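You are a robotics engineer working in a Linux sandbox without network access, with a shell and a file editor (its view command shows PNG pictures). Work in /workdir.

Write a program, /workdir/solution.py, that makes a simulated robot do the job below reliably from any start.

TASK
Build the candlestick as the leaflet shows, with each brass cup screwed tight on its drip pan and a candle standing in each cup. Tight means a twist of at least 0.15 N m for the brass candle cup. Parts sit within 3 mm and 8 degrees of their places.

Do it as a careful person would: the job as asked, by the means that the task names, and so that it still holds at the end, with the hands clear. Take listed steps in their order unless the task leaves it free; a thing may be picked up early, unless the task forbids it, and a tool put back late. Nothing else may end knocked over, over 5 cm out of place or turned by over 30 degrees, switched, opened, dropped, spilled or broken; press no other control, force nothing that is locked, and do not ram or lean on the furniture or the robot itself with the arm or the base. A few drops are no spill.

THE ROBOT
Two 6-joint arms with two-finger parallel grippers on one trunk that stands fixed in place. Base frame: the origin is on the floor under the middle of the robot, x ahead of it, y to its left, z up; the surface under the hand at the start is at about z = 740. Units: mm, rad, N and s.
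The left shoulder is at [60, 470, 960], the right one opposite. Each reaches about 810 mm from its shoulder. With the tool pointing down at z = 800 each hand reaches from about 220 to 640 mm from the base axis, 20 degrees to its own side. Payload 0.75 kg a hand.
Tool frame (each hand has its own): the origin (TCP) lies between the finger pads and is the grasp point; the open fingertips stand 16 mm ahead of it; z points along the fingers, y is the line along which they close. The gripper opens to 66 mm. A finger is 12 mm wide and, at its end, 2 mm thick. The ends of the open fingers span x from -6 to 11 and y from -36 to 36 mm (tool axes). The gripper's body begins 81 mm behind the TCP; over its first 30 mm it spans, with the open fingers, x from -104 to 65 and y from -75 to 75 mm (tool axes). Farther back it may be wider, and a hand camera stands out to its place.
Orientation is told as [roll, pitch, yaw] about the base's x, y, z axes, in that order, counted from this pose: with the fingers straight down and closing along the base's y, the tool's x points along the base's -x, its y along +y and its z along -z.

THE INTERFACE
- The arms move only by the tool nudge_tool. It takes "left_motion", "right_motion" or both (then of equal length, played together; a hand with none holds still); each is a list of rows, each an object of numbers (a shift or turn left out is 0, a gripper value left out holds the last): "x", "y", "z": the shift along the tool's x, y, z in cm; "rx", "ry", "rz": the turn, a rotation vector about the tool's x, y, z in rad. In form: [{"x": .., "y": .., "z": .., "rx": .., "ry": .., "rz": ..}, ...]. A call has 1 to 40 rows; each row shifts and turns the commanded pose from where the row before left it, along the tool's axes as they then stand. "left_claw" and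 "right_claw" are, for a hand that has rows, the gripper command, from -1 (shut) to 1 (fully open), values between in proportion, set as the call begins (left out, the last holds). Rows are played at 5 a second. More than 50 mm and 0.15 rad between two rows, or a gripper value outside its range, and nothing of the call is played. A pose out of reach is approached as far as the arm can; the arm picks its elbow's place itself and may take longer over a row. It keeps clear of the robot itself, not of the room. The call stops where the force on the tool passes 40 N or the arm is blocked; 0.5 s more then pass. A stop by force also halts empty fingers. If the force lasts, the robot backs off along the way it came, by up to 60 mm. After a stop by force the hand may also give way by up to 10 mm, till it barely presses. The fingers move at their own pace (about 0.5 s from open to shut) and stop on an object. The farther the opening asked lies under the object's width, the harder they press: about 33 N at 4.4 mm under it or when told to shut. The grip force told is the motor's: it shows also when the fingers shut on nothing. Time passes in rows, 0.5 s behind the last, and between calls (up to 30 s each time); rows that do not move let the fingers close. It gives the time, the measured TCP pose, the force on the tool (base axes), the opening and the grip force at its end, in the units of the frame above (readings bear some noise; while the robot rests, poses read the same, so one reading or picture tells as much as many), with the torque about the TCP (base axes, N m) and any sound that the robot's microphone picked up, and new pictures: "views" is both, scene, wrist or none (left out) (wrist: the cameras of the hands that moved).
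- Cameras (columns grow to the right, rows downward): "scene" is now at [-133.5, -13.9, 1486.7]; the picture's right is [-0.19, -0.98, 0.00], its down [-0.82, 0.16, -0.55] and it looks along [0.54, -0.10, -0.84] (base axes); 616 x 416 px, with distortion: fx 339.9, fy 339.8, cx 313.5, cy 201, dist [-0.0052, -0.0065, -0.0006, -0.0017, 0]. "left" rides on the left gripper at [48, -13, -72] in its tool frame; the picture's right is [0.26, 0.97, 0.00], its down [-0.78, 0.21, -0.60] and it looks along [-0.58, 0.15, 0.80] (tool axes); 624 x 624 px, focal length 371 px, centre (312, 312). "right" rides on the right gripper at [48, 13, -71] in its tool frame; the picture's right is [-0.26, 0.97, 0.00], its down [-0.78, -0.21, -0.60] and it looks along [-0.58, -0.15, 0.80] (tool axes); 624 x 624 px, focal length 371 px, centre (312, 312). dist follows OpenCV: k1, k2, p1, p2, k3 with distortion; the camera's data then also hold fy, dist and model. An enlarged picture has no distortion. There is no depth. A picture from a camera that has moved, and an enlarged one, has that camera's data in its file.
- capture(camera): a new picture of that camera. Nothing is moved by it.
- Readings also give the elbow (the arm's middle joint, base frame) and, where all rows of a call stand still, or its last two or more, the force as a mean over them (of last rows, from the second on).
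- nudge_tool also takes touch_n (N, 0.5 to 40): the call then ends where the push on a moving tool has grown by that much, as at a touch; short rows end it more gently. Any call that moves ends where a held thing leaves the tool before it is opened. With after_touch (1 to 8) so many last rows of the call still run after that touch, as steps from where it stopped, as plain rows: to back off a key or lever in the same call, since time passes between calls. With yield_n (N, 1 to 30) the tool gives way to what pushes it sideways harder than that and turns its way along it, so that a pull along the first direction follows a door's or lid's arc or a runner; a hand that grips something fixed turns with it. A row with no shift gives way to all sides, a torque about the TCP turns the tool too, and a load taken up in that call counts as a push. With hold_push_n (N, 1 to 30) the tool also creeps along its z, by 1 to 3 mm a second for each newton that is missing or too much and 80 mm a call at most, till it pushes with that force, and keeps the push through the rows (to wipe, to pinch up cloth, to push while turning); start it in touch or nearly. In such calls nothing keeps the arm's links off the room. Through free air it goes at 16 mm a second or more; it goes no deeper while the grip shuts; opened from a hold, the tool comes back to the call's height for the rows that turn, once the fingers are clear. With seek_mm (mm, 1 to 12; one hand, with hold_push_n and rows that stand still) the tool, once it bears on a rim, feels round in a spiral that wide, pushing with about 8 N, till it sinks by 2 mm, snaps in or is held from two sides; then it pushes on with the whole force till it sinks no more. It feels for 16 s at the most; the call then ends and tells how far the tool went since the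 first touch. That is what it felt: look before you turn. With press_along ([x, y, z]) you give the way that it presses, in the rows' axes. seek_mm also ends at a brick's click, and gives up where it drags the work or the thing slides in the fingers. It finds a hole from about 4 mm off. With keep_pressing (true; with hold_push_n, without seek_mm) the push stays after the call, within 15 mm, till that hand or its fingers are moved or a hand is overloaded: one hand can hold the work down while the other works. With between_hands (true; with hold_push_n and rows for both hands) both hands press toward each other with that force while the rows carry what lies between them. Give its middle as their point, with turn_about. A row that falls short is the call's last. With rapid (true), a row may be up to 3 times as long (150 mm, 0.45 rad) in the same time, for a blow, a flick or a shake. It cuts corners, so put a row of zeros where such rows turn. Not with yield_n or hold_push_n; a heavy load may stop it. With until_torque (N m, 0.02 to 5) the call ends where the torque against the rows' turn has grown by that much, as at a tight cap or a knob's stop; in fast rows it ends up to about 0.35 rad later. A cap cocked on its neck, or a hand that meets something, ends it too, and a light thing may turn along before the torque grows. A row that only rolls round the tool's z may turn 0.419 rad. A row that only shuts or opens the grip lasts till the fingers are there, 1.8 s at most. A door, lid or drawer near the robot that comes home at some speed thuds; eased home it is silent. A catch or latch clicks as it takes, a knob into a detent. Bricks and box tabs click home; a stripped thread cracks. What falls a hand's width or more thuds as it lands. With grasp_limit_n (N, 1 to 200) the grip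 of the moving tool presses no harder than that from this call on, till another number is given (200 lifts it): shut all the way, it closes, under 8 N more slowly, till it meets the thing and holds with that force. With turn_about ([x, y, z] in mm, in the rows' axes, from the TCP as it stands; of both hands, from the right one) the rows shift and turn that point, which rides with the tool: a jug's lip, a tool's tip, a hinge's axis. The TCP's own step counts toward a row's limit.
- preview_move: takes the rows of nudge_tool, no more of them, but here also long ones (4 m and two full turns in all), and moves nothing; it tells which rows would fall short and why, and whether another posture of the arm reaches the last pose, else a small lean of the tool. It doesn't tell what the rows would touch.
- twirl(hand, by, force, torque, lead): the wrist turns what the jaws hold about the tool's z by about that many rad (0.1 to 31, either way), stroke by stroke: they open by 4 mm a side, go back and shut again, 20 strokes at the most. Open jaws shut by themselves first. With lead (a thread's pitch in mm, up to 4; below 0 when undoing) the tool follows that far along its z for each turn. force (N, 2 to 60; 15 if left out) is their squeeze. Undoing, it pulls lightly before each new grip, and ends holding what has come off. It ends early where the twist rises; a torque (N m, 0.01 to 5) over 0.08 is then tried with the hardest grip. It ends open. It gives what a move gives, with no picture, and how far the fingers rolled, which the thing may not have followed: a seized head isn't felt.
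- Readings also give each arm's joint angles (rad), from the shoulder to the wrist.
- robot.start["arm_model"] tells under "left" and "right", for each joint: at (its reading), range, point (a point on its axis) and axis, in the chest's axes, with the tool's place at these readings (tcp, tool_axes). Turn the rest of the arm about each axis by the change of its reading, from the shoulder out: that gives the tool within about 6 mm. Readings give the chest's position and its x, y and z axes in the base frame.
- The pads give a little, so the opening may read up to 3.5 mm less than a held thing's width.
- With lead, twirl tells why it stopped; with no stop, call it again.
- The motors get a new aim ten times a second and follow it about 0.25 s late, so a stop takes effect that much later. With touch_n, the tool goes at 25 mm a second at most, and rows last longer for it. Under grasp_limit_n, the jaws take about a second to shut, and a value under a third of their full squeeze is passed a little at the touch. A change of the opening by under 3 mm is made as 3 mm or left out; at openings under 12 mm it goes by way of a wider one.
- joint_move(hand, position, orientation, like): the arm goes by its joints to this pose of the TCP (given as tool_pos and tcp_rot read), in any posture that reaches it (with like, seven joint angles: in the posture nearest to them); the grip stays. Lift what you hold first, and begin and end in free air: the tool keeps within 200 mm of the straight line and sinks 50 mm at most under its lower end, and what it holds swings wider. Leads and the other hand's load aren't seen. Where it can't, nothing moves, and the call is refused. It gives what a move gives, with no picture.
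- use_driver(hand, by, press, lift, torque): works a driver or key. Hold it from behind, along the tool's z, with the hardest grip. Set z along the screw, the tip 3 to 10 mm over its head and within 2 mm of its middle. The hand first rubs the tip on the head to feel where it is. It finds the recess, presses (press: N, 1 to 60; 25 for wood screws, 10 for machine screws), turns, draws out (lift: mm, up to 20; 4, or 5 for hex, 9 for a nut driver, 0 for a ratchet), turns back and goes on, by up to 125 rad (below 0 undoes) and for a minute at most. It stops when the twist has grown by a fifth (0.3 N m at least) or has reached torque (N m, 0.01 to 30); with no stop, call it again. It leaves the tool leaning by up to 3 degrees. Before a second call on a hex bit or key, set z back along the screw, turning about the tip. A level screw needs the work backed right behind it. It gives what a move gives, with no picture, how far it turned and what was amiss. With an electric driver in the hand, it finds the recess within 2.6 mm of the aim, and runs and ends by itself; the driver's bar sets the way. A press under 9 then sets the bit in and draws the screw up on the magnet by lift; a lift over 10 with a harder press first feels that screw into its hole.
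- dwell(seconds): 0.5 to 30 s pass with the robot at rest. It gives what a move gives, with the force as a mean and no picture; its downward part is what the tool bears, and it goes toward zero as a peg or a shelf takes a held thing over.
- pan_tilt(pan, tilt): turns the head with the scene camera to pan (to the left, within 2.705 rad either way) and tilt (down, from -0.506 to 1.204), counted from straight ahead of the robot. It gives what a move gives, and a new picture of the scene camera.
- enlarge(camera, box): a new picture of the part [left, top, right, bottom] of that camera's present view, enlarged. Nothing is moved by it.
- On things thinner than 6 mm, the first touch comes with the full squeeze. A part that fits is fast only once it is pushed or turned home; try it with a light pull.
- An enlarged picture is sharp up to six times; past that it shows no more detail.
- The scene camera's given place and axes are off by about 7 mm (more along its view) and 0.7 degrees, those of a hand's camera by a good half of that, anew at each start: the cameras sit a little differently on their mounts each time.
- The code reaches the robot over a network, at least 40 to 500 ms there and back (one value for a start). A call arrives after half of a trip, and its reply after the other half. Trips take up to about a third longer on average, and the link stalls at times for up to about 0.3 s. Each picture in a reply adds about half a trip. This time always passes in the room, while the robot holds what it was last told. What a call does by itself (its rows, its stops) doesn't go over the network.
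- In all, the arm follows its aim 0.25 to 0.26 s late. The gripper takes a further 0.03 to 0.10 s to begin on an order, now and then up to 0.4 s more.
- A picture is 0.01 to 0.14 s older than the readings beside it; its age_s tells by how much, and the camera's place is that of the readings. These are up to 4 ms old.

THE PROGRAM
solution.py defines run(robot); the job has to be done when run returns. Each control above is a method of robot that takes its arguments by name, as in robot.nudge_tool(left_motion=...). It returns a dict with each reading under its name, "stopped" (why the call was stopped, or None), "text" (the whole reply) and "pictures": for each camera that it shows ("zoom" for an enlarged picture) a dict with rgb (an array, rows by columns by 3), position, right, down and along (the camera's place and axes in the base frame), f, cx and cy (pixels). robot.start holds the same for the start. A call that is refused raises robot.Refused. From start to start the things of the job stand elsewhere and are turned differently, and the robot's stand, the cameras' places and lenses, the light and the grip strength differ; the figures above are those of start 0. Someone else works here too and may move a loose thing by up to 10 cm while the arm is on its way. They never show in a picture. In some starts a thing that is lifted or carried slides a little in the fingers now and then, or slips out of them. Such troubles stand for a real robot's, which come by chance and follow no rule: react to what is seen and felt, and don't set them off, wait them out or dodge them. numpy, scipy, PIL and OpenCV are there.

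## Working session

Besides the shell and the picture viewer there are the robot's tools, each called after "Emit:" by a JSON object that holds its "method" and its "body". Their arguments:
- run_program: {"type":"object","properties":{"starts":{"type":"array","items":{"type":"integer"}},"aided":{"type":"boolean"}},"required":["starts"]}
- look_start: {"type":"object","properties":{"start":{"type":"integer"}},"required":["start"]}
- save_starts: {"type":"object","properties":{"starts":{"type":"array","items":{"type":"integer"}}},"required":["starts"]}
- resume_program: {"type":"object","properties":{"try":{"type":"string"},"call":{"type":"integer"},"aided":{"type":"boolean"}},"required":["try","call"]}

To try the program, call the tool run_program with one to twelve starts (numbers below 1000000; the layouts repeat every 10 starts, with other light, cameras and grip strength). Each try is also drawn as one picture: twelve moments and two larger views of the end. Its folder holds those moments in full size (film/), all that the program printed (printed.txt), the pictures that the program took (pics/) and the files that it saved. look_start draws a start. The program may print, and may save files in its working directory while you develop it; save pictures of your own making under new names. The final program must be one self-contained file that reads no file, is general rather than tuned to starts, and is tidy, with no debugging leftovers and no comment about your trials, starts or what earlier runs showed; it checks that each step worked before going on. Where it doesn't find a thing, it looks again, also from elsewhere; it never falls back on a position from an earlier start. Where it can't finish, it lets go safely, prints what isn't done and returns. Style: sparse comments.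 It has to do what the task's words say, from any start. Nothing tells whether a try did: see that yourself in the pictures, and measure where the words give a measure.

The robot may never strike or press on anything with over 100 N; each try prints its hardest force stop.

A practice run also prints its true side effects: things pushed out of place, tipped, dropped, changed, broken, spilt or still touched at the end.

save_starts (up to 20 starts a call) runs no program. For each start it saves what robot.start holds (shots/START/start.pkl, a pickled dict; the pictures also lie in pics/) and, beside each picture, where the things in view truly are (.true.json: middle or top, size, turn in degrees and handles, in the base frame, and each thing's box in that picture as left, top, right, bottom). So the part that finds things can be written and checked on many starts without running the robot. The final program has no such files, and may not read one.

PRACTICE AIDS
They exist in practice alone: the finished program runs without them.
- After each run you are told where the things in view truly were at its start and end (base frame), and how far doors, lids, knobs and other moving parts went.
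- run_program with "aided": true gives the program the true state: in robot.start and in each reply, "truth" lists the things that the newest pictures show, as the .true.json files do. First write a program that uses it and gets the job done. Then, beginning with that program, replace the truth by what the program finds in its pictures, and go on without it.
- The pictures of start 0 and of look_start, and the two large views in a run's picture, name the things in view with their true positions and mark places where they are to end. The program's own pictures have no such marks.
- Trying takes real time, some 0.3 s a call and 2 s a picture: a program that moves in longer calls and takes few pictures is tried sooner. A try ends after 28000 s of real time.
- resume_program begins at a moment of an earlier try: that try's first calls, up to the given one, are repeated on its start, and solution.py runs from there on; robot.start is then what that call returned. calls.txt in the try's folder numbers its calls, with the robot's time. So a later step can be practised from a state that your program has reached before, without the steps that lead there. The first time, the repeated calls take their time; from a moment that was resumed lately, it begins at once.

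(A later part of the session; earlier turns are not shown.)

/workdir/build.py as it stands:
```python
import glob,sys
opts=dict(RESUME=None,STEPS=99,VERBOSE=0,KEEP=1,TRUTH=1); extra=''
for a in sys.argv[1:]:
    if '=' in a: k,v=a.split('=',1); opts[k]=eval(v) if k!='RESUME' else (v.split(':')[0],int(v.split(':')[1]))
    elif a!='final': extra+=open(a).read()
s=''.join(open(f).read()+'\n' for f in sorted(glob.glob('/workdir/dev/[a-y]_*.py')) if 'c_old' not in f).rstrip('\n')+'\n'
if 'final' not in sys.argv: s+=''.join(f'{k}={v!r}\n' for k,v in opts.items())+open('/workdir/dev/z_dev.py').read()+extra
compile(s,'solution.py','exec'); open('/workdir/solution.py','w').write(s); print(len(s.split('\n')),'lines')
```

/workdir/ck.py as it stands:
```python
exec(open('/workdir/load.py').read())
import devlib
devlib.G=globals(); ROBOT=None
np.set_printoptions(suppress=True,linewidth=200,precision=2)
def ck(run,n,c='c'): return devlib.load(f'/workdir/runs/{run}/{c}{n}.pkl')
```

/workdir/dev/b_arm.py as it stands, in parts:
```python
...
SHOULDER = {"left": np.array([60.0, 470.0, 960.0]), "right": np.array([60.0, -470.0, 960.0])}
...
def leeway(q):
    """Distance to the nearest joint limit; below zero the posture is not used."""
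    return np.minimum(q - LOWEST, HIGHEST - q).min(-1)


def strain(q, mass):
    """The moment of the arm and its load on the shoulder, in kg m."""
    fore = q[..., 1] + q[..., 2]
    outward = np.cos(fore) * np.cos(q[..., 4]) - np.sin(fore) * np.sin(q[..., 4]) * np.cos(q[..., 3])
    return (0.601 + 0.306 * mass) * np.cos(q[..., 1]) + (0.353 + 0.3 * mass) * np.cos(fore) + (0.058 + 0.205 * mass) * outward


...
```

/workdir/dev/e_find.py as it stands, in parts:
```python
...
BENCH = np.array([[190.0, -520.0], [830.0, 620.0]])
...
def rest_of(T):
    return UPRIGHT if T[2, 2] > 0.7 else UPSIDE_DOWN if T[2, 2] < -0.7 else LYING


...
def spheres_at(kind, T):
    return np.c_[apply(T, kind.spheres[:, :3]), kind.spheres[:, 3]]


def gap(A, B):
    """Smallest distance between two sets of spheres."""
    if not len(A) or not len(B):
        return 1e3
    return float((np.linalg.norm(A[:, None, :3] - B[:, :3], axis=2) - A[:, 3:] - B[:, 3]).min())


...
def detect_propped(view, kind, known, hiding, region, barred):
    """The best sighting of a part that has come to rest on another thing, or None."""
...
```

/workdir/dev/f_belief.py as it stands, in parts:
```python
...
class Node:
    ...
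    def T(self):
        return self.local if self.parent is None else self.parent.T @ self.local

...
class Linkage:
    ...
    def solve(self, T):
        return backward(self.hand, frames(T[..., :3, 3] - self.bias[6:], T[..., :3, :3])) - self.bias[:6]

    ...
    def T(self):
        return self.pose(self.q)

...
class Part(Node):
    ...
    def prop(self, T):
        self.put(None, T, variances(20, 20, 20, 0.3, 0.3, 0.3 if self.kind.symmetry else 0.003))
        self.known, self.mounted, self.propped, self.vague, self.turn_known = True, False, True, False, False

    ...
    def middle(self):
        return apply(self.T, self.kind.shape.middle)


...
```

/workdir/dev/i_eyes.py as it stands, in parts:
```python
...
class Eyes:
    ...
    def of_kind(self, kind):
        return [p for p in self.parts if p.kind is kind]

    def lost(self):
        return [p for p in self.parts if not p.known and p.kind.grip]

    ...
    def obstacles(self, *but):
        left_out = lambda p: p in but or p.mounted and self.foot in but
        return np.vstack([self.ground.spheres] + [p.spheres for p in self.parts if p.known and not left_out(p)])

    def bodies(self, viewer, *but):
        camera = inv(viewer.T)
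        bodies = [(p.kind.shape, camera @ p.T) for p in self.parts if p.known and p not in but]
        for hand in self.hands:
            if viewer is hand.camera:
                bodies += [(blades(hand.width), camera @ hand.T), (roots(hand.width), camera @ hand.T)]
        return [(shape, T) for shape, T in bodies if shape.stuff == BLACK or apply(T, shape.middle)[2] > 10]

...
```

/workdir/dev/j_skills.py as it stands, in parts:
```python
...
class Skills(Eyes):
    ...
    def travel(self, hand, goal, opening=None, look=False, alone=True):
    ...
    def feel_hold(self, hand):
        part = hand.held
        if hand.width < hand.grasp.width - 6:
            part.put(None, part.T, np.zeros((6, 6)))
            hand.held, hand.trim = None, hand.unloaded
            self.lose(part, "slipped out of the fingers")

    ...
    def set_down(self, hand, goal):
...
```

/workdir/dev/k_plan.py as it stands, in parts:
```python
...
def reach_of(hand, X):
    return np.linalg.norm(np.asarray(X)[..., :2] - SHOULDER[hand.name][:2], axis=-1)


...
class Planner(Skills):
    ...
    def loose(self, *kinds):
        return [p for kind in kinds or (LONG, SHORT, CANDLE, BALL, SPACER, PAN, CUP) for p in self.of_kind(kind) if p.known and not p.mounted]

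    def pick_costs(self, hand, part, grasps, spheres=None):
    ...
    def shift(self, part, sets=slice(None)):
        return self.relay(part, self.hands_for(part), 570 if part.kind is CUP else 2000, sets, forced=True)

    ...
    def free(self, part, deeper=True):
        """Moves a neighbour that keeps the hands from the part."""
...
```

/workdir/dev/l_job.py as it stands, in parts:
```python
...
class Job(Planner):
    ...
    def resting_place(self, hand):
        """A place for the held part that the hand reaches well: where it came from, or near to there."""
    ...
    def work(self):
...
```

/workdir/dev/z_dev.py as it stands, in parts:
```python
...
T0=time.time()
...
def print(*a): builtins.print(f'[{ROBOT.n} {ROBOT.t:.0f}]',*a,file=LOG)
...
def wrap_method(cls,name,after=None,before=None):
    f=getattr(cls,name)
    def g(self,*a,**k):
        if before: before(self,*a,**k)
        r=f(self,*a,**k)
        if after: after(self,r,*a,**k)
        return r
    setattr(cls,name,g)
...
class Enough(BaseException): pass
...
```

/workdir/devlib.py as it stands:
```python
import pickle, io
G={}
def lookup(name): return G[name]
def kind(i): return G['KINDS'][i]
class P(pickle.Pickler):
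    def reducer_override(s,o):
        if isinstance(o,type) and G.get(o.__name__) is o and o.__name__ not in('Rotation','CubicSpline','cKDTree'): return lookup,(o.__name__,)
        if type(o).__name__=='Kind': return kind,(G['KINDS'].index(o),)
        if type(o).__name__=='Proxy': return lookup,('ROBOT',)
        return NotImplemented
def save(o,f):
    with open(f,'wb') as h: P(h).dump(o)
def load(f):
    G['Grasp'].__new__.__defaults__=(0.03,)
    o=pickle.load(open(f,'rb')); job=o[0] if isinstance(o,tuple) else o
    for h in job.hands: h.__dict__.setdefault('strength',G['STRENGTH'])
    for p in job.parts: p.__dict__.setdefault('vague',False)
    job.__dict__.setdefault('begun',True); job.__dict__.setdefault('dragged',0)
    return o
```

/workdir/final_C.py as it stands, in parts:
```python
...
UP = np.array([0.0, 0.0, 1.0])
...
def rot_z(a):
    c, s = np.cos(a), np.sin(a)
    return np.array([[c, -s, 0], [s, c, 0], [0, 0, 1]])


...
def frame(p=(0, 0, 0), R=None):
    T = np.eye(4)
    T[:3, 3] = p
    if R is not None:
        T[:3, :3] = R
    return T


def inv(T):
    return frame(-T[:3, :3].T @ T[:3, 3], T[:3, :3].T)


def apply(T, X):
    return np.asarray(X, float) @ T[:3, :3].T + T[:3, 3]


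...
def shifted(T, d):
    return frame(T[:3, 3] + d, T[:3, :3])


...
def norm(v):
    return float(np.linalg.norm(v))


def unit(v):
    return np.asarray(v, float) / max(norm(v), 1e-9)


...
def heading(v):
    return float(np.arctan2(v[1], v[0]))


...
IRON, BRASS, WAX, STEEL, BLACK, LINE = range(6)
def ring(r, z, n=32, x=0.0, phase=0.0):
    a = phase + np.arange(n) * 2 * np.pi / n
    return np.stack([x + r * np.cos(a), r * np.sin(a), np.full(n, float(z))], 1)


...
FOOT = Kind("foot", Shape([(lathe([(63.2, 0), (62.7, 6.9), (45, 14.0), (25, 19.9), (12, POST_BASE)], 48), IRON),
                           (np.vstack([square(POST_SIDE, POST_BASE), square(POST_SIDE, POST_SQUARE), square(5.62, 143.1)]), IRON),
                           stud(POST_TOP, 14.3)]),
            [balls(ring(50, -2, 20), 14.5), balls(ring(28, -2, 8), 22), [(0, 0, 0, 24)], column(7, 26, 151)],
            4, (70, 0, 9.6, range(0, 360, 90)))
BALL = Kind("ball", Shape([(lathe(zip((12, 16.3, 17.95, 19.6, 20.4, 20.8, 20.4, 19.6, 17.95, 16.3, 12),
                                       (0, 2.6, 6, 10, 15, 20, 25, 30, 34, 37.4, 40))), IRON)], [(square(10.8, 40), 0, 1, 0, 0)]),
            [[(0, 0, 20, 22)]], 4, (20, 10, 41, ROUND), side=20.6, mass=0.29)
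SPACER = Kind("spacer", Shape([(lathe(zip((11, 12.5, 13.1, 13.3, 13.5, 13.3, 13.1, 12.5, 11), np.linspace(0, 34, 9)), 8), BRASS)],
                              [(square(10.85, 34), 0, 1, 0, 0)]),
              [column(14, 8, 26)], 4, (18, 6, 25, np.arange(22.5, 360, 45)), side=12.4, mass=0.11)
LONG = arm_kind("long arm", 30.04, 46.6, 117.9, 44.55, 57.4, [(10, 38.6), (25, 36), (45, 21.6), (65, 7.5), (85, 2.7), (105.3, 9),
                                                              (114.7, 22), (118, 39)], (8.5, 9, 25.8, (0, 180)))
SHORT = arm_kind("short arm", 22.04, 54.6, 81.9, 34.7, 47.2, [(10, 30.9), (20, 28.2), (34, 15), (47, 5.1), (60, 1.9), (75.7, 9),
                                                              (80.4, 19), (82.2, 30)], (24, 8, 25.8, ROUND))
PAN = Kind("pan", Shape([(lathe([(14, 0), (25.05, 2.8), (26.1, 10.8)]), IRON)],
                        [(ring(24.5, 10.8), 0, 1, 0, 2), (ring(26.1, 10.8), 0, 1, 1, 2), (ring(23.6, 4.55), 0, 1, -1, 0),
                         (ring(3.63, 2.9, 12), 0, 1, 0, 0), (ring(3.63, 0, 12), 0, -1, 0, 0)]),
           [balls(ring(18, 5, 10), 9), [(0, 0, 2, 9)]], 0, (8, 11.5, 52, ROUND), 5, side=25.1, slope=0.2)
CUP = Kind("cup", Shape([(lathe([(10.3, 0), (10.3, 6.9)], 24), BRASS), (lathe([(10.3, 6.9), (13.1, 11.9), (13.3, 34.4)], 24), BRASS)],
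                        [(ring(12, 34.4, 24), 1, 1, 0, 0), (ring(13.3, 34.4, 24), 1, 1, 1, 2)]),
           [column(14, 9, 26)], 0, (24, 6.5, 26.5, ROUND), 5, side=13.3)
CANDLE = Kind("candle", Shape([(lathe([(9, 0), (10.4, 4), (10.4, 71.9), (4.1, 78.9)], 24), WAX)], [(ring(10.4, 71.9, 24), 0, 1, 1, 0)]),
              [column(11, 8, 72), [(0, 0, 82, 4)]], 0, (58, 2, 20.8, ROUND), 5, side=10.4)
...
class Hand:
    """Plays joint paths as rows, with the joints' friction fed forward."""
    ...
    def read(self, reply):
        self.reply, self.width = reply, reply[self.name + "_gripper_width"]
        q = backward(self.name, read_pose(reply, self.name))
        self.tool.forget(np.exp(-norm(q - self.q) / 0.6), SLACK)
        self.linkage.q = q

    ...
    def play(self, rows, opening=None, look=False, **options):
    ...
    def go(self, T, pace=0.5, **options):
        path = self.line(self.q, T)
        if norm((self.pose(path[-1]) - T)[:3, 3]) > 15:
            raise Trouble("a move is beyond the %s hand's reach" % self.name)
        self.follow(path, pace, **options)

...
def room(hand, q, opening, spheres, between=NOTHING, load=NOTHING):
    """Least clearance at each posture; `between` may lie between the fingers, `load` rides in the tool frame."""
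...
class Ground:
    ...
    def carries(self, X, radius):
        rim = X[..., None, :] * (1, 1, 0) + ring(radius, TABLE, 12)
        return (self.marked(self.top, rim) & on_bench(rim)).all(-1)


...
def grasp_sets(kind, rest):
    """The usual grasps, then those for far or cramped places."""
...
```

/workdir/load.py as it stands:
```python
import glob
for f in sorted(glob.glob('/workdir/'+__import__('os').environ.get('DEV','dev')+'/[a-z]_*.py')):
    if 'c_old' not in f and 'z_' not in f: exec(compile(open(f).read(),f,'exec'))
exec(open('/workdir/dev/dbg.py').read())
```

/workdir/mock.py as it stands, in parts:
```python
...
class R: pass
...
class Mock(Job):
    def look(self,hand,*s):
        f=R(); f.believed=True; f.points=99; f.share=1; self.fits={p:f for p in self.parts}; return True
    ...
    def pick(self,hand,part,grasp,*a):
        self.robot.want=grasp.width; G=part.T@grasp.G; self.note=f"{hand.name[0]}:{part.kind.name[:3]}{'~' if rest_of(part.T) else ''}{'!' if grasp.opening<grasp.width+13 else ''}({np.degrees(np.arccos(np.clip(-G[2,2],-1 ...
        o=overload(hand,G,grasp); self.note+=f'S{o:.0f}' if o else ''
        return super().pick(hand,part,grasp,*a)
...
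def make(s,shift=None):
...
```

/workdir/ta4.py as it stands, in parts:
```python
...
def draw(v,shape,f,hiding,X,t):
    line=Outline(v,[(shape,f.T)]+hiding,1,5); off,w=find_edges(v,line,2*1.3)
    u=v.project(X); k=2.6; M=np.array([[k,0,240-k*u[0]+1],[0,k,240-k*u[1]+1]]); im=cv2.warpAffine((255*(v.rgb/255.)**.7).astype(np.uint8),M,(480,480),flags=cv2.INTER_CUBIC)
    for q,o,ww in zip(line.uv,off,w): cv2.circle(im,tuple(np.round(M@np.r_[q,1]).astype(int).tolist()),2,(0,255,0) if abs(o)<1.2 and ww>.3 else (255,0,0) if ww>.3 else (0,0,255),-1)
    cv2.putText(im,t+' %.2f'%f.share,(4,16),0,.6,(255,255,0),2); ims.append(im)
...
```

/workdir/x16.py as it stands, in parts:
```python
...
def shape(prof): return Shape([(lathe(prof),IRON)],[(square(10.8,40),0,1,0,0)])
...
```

```bash
cd /workdir; cat > x_prop.py <<'EOF'

# practice only: put parts on other parts on purpose, to exercise the recovery
import re
NUMBER=int(re.findall(r'\d+',os.getcwd())[-1]) if re.findall(r'\d+',os.getcwd()) else 0
CASES=[(PAN,PAN,40),(CUP,PAN,2),(PAN,FOOT,72),(SPACER,PAN,6),(PAN,PAN,28),(BALL,PAN,5),(PAN,CUP,24),(CANDLE,PAN,29),(PAN,PAN,16),(SHORT,PAN,50),(PAN,LONG,70),(CUP,PAN,20)]
TODO=[CASES[(NUMBER+k)%12] for k in (0,5,2,7)]
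LIMIT=720
class Next(BaseException): pass
def drop_on(job,h,target,off):
    p=h.held; obst=job.obstacles(p); options=[]
    for o in [o for o in job.of_kind(target) if o.known and o is not p]:
        others=job.obstacles(p,o)
        dirs=[o.T[:3,0]*s*off+o.T[:3,1]*u*18 for s in (1,-1) for u in (1,-1)] if target is LONG else ring(off,0,8)
        for d in dirs:
            turn=heading(o.middle+d-SHOULDER[h.name])-heading(p.middle-SHOULDER[h.name])
            for yaw in (0,0.6,-0.6):
                N=frame((o.middle+d)*(1,1,0)+UP*(p.middle[2]-30))@frame(R=rot_z(turn+yaw))@frame(-p.middle)@p.T
                if p.kind is SHORT and abs(unit(d)@N[:3,0])<0.85: continue
                for up in range(0,50,2):
                    if gap(spheres_at(p.kind,shifted(N,up*UP)),o.spheres)>1: break
                if up<4 or up>44: continue
                N=shifted(N,up*UP); G=N@inv(p.local); q=h.solve(G); qq=h.solve(shifted(G,50*UP)); S=spheres_at(p.kind,N)
                if leeway(q)>0.05 and leeway(qq)>0.02 and strain(q,h.grasp.mass)<h.strength and room(h,np.array([q,qq]),h.grasp.opening,obst).min()>2 and gap(S,others)>12 and job.ground.carries(S[:,:3],50).all():
                    options.append((abs(yaw)+abs(reach_of(h,N[:3,3])-450)/100-min(gap(S,others),40)/20,G,o))
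    if not options: return False
    _,G,o=min(options,key=lambda o:o[0])
    job.travel(h,shifted(G,25*UP)); h.go(G); print('INJECT',p.kind.name,'on',o.kind.name,off,p.middle,o.middle)
    h.play([{"z":0.0}]*5,h.grasp.opening); h.go(shifted(G,50*UP)); h.play([{"z":0.0}]*3,0,look=True)
    print('INJECTED',[(x['name'],x['centre'],x['tilt']) for x in ROBOT.truth if norm((np.array(x['centre'])-p.middle)[:2])<90])
    return True
_plan=Planner.plan
def plan(job):
    if any(p.perched for p in job.loose()): print('PROPPED',[(p.kind.name,p.middle,p.T[:3,2]*10) for p in job.loose() if p.perched]); return _plan(job)
    if job.victim is None: raise Next()
    print('FLAT',job.victim.middle); return job.shift(job.victim) or job.free(job.victim)
Planner.plan=plan
Job.check_site=lambda job:None
_leave=Skills.leave
def leave(job,h):
    p=h.held; _leave(job,h)
    if p is job.victim: job.victim=None; print('RECOVERED',p.kind.name)
Skills.leave=leave
_cp=Job.peer
def peer(job,*a,**k):
    if time.time()-T0>LIMIT+120: print('TIME'); raise Enough()
    return _cp(job,*a,**k)
Job.peer=peer
wrap_method(Eyes,'adopt_propped',lambda j,r,*a,**k:print('  adopt_propped: unknown',[p.kind.name for p in j.parts if not p.known]))
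def main(job):
    job.site=job.foot.T; job.slots[0].done=job.post_felt=True; job.victim=None
    for kind,target,off in TODO:
        if time.time()-T0>LIMIT-200: break
        try:
            for _ in range(3):
                c=[(cost.min()+reach_of(h,p.middle)/200,h,p,g[cost.argmin()]) for p in job.loose(kind) for g in grasp_sets(kind,rest_of(p.T))[:1] for h in job.hands for cost in [job.pick_costs(h,p,g)]]
                cost,h,p,g=min(c,key=lambda c:c[0])
                if cost==np.inf or job.pick(h,p,g,False): break
            if not h.held: print('INJECT no pick',kind.name); continue
            job.victim=p
            if not drop_on(job,h,target,off): print('INJECT no place',kind.name); job.set_down(h,job.resting_place(h)); continue
            job.feel_hold(h)
        except Trouble as e: print('Trying again:',e); job.unrest=1
        try: job.work()
        except Next: job.unrest=0
    raise Enough()
EOF
cat > tn.py <<'EOF'
exec(open('ck.py').read())
import glob,random,time
fs=sorted(glob.glob('runs/037_start*/k*.pkl')); random.seed(int(sys.argv[1])); random.shuffle(fs); done=0
for f in fs:
    job,hand,sought=devlib.load(f)
    if hand.held or job.lost() or hand.camera.T[2,3]<900: continue
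    try: job.look(hand)
    except Exception as e: continue
    v=job.view; known=[(p.kind,p.T) for p in job.parts if p.known]; fingers=[b for b in job.bodies(hand.camera) if b[0].stuff==BLACK]
    X=hand.T[:3,3]; out=[]; t=time.time()
    for kind in (PAN,CUP,SPACER,BALL,CANDLE,SHORT,LONG):
        kn=[k for k in known if k[0] is not kind] if kind.count==1 and False else known
        s=detect_propped(v,kind,kn,fingers,np.clip([X[:2]-220,X[:2]+220],*BENCH),lambda X:False)
        if s:
            out.append((kind.name,round(s.merit,2),apply(s.T,kind.shape.middle).round()))
            cv2.imwrite(f'tn_{sys.argv[1]}_{done}_{kind.name[:3]}.jpg',draw(v,[(kind.shape,s.fit.T)])[...,::-1])
    print(f[5:],round(hand.camera.T[2,3]),'%.0fs'%(time.time()-t),out,flush=True); done+=1
    if done>=int(sys.argv[2]): break
EOF
python3 build.py STEPS=200 VERBOSE=0 KEEP=1 TRUTH=1 x_prop.py; (OMP_NUM_THREADS=1 timeout 600 python3 tn.py 1 30 > tn1.txt 2>&1 &); (OMP_NUM_THREADS=1 timeout 600 python3 tn.py 2 30 > tn2.txt 2>&1 &); sed -n 1,60p mock.py | cut -c1-200; sleep 25; cat tn1.txt tn2.txt
```

```text
2937 lines
exec(open('/workdir/load.py').read())
import time, traceback, os
class R: pass
def follow(self,path,pace=1.0,opening=None,look=False,free=True):
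    self.robot.t+=len(self.timed(path,pace))*0.2+1.1; self.linkage.q=np.array(path[-1])
    self.robot.worst=min(self.robot.worst,leeway(np.array(path)).min())
    if opening is not None: self.width=opening
Hand.follow=follow
def grip(self,opening,look=False):
    self.width=opening or self.robot.want; self.robot.t+=1.5; return self.width
Hand.grip=grip
def step(self,dq,look=False): self.linkage.q=self.q+dq; self.robot.t+=1.3
Hand.step=step
def sink(self,point,target,*a,**k): self.linkage.q=self.solve(shifted(self.T,target-apply(self.T,point))); self.robot.t+=4; return True
Hand.sink=sink
def topview(job,text=''):
    img=np.full((330,570,3),255,np.uint8); P=lambda s:(int((620-s[1])/2),int((830-s[0])/2))
    for s in job.ground.spheres: cv2.circle(img,P(s),int(s[3]/2),(200,)*3 if s[3]<20 else (255,200,200),-1)
    if job.site is not None:
        for s in job.planned_spheres(job.site,CANDLE): cv2.circle(img,P(s),int(s[3]/2),(200,255,200),-1)
    for p in job.parts:
        if p.known:
            for s in p.spheres: cv2.circle(img,P(s),max(1,int(s[3]/2)),{LEAFLET:(255,200,200),RACK:(90,140,190),CANDLE:(0,200,255),CUP:(0,90,200) if rest_of(p.T) else (200,0,200),SPACER:(0,140,140)}.g
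    cv2.putText(img,text,(3,15),0,.5,(0,0,0)); return img
class Mock(Job):
    def look(self,hand,*s):
        f=R(); f.believed=True; f.points=99; f.share=1; self.fits={p:f for p in self.parts}; return True
    def look_for(self,hand,part):
        if part.kind is PAN and rest_of(part.T)==LYING: part.lay(resting(PAN,UPRIGHT,part.middle-26*part.T[:3,2]),1,.01)
        return True
    def sees_candlestick(self): return True
    def signs_of_miss(self,*a): return 0
    def pick(self,hand,part,grasp,*a):
        self.robot.want=grasp.width; G=part.T@grasp.G; self.note=f"{hand.name[0]}:{part.kind.name[:3]}{'~' if rest_of(part.T) else ''}{'!' if grasp.opening<grasp.width+13 else ''}({np.degrees(np.arcco
        o=overload(hand,G,grasp); self.note+=f'S{o:.0f}' if o else ''
        return super().pick(hand,part,grasp,*a)
    def rehearse(self,*a,**k):
        t=time.process_time(); c=super().rehearse(*a,**k); self.reh.append(f"{c:.0f}/{time.process_time()-t:.0f}s"); return c
    def let_go(self,hand,opening=None):
        self.log.append(self.note+f">{np.degrees(np.arccos(np.clip(-hand.T[2,2],-1,1))):.0f})"); return super().let_go(hand,opening)
    def screw_on(self,hand,slot,spin): self.robot.t+=90; self.fit_on(hand,slot,spin)
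    def settle(self,*a): self.log[-1]+='*'; super().settle(*a)
    def search(self): raise Trouble('search')
    def survey(self): pass
def make(s,shift=None):
    r=R(); r.start=pickle.load(open(f'/workdir/shots/{s}/start.pkl','rb')); r.t=0; r.worst=9
    job=Mock(r); job.log=[]; job.reh=[]
    d=pickle.load(open(f'/workdir/runs/006_start{s}/survey.pkl','rb')); v=View.stitched(d['tiles'][1:],1100)
    det=pickle.load(open(f'/workdir/det/det{s}.pkl','rb')); tf=[t for t in d['truth'] if 'foot' in t['name']][0]['centre']
    off=(np.array(tf)-[T for n,T in det if n=='foot'][0][:3,3])*(1,1,0)+(0 if shift is None else shift); v.T=shifted(v.T,off)
    job.scene=Node(job.belief,None,v.T,np.eye(6))
    for n,T in det: next(p for p in job.parts if p.kind.name==n and not p.known).lay(shifted(T,off),1,.01)
    job.wide=View.of(d['tiles'][0]); job.belief.P[job.scene.at,job.scene.at]=np.eye(6)*1e-8; job.wide.T=job.scene.T; lf=job.parts[-1]; lf.lay(leaflet_in(job.wide),10,.02); job.measure(v,job.scene,lf,l
    for h in job.hands: h.linkage.q=h.solve(job.parking(h)); job.parked.add(h.name)
    return job
if __name__=='__main__':
    ims=[]
    for a in sys.argv[1:]:
        s=int(a); rng=np.random.default_rng(s); job=make(s%10,None if s<10 else rng.normal(0,10,3)*(1,1,0)); t0=time.time(); mid=None
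        if s>=10:
```

```bash
cd /workdir; cat > mock_prop.py <<'EOF'
src=open('mock.py').read().split("if __name__")[0]; exec(src)
class Enough(BaseException): pass
def wrap_method(*a,**k): pass
ROBOT=R(); ROBOT.truth=[]; T0=time.time()
exec(open('x_prop.py').read())
def play(h,rows,opening=None,look=False):
    if opening==0:
        h.width=0
    else: h.released=h.held.T
Hand.play=play
def search(job):
    p=job.lost()[0]; h=[h for h in job.hands if hasattr(h,'released')][0]; T=h.released; del h.released
    p.prop(shifted(T,-6*UP)); job.doubtful=False
Mock.search=search
for s in map(int,sys.argv[1:]):
    TODO=[CASES[(s+k)%12] for k in (0,1,2,3)]; job=make(s%10); print('==',s)
    try: main(job)
    except Enough: pass
    except Trouble as e: print('STOP',e)
EOF
timeout 100 python3 mock_prop.py 0 4 8 2>&1 | cut -c1-170 | tail -70; cat tn1.txt tn2.txt
```

```text
== 0
INJECT pan on pan 40 [414.93 207.69 765.4 ] [374.93 207.69 745.4 ]
INJECTED []
Trying again: the pan slipped out of the fingers
PROPPED [('pan', array([414.93, 207.69, 759.4 ]), array([-0.,  0., 10.]))]
RECOVERED pan
INJECT no place cup
RECOVERED cup
INJECT no place pan
RECOVERED pan
INJECT no place spacer
RECOVERED spacer
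== 4
INJECT pan on pan 28 [484.83 284.78 765.4 ] [512.83 284.78 745.4 ]
INJECTED []
Trying again: the pan slipped out of the fingers
PROPPED [('pan', array([484.83, 284.78, 759.4 ]), array([ 0., -0., 10.]))]
RECOVERED pan
INJECT no place ball
RECOVERED ball
INJECT pan on cup 24 [375.11 140.66 779.4 ] [375.11 116.66 753.3 ]
INJECTED []
Trying again: the pan slipped out of the fingers
PROPPED [('pan', array([375.11, 140.66, 773.4 ]), array([-0.,  0., 10.]))]
RECOVERED pan
INJECT no place candle
RECOVERED candle
== 8
INJECT pan on pan 16 [390.98 156.49 767.4 ] [406.98 156.49 745.4 ]
INJECTED []
Trying again: the pan slipped out of the fingers
PROPPED [('pan', array([390.98, 156.49, 761.4 ]), array([ 0.,  0., 10.]))]
RECOVERED pan
INJECT short arm on pan 50 [525.57 209.4  787.48] [490.22 174.05 745.4 ]
INJECTED []
Trying again: the short arm slipped out of the fingers
PROPPED [('short arm', array([525.57, 209.4 , 781.48]), array([-0.,  0., 10.]))]
RECOVERED short arm
INJECT pan on long arm 70 [313.54  -8.04 775.4 ] [297.8  -78.58 768.48]
INJECTED []
Trying again: the pan slipped out of the fingers
PROPPED [('pan', array([313.54,  -8.04, 769.4 ]), array([-0.,  0., 10.]))]
RECOVERED pan
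INJECT cup on pan 20 [396.34  15.46 769.3 ] [410.48  29.61 745.4 ]
INJECTED []
Trying again: the cup slipped out of the fingers
PROPPED [('cup', array([396.34,  15.46, 763.3 ]), array([ 1.43, -9.9 ,  0.  ]))]
RECOVERED cup
037_start51/k419.pkl 933 32s []
037_start55/k231.pkl 1033 24s []
```

```bash
cd /workdir; python3 - <<'EOF'
s=open('x_prop.py').read()
s=s.replace("(PAN,FOOT,72)","(PAN,FOOT,78)").replace("for yaw in (0,0.6,-0.6):","for yaw in (0,0.6,-0.6)+(1.3,-1.3,2,-2)*(target is FOOT):")
old=s[s.index("                N=shifted(N,up*UP); G=N@inv"):s.index("    if not options: return False")]
new='''                for extra in (0,6,12,20):
                    M=shifted(N,(up+extra)*UP); G=M@inv(p.local); q=h.solve(G); qq=h.solve(shifted(G,50*UP)); S=spheres_at(p.kind,M)
                    if not (leeway(q)>0.05 and leeway(qq)>0.02 and strain(q,h.grasp.mass)<h.strength and gap(S,others)>10 and job.ground.carries(S[:,:3],40).all()): break
                    if room(h,np.array([q,qq]),h.grasp.opening,obst).min()>2:
                        options.append((extra/5+abs(yaw)+abs(reach_of(h,N[:3,3])-450)/100-min(gap(S,others),40)/20,G,o)); break
'''
s=s.replace(old,new).replace("if up<4 or up>44: continue","if up<2 or up>44: continue")
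open('x_prop.py','w').write(s)
EOF
timeout 100 python3 mock_prop.py 0 4 2>&1 | cut -c1-170 | grep -v "INJECTED\|Trying\|PROPPED"; cat tn1.txt tn2.txt; python3 build.py STEPS=200 VERBOSE=0 KEEP=1 TRUTH=1 x_prop.py
```

```text
== 0
INJECT pan on pan 40 [414.93 207.69 765.4 ] [374.93 207.69 745.4 ]
RECOVERED pan
INJECT no place cup
RECOVERED cup
INJECT no place pan
RECOVERED pan
INJECT no place spacer
RECOVERED spacer
== 4
INJECT pan on pan 28 [484.83 284.78 765.4 ] [512.83 284.78 745.4 ]
RECOVERED pan
INJECT no place ball
RECOVERED ball
INJECT pan on cup 24 [375.11 140.66 779.4 ] [375.11 116.66 753.3 ]
RECOVERED pan
INJECT no place candle
RECOVERED candle
037_start51/k419.pkl 933 32s []
037_start43/k520.pkl 998 27s []
037_start55/k231.pkl 1033 24s []
037_start43/k494.pkl 991 27s []
2939 lines
```

```bash
cd /workdir; sed -i 's|c=\[(cost.min()+reach_of(h,p.middle)/200,|c=[(cost.min()+reach_of(h,p.middle)/200+min(reach_of(h,o.middle) for o in job.of_kind(target))/20,|' x_prop.py; timeout 100 python3 mock_prop.py 0 4 2>&1 | cut -c1-170 | grep -v "INJECTED\|Trying\|PROPPED"; python3 build.py STEPS=200 VERBOSE=0 KEEP=1 TRUTH=1 x_prop.py
```

```text
== 0
INJECT pan on pan 40 [414.93 207.69 765.4 ] [374.93 207.69 745.4 ]
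RECOVERED pan
INJECT cup on pan 2 [522.14 277.3  769.3 ] [523.55 275.88 745.4 ]
RECOVERED cup
INJECT no place pan
RECOVERED pan
INJECT no place spacer
RECOVERED spacer
== 4
INJECT pan on pan 28 [484.83 284.78 765.4 ] [512.83 284.78 745.4 ]
RECOVERED pan
INJECT ball on pan 5 [507.83 284.78 776.  ] [512.83 284.78 745.4 ]
RECOVERED ball
INJECT pan on cup 24 [375.11 140.66 779.4 ] [375.11 116.66 753.3 ]
RECOVERED pan
INJECT candle on pan 29 [483.83 284.78 795.45] [512.83 284.78 745.4 ]
RECOVERED candle
2939 lines
```

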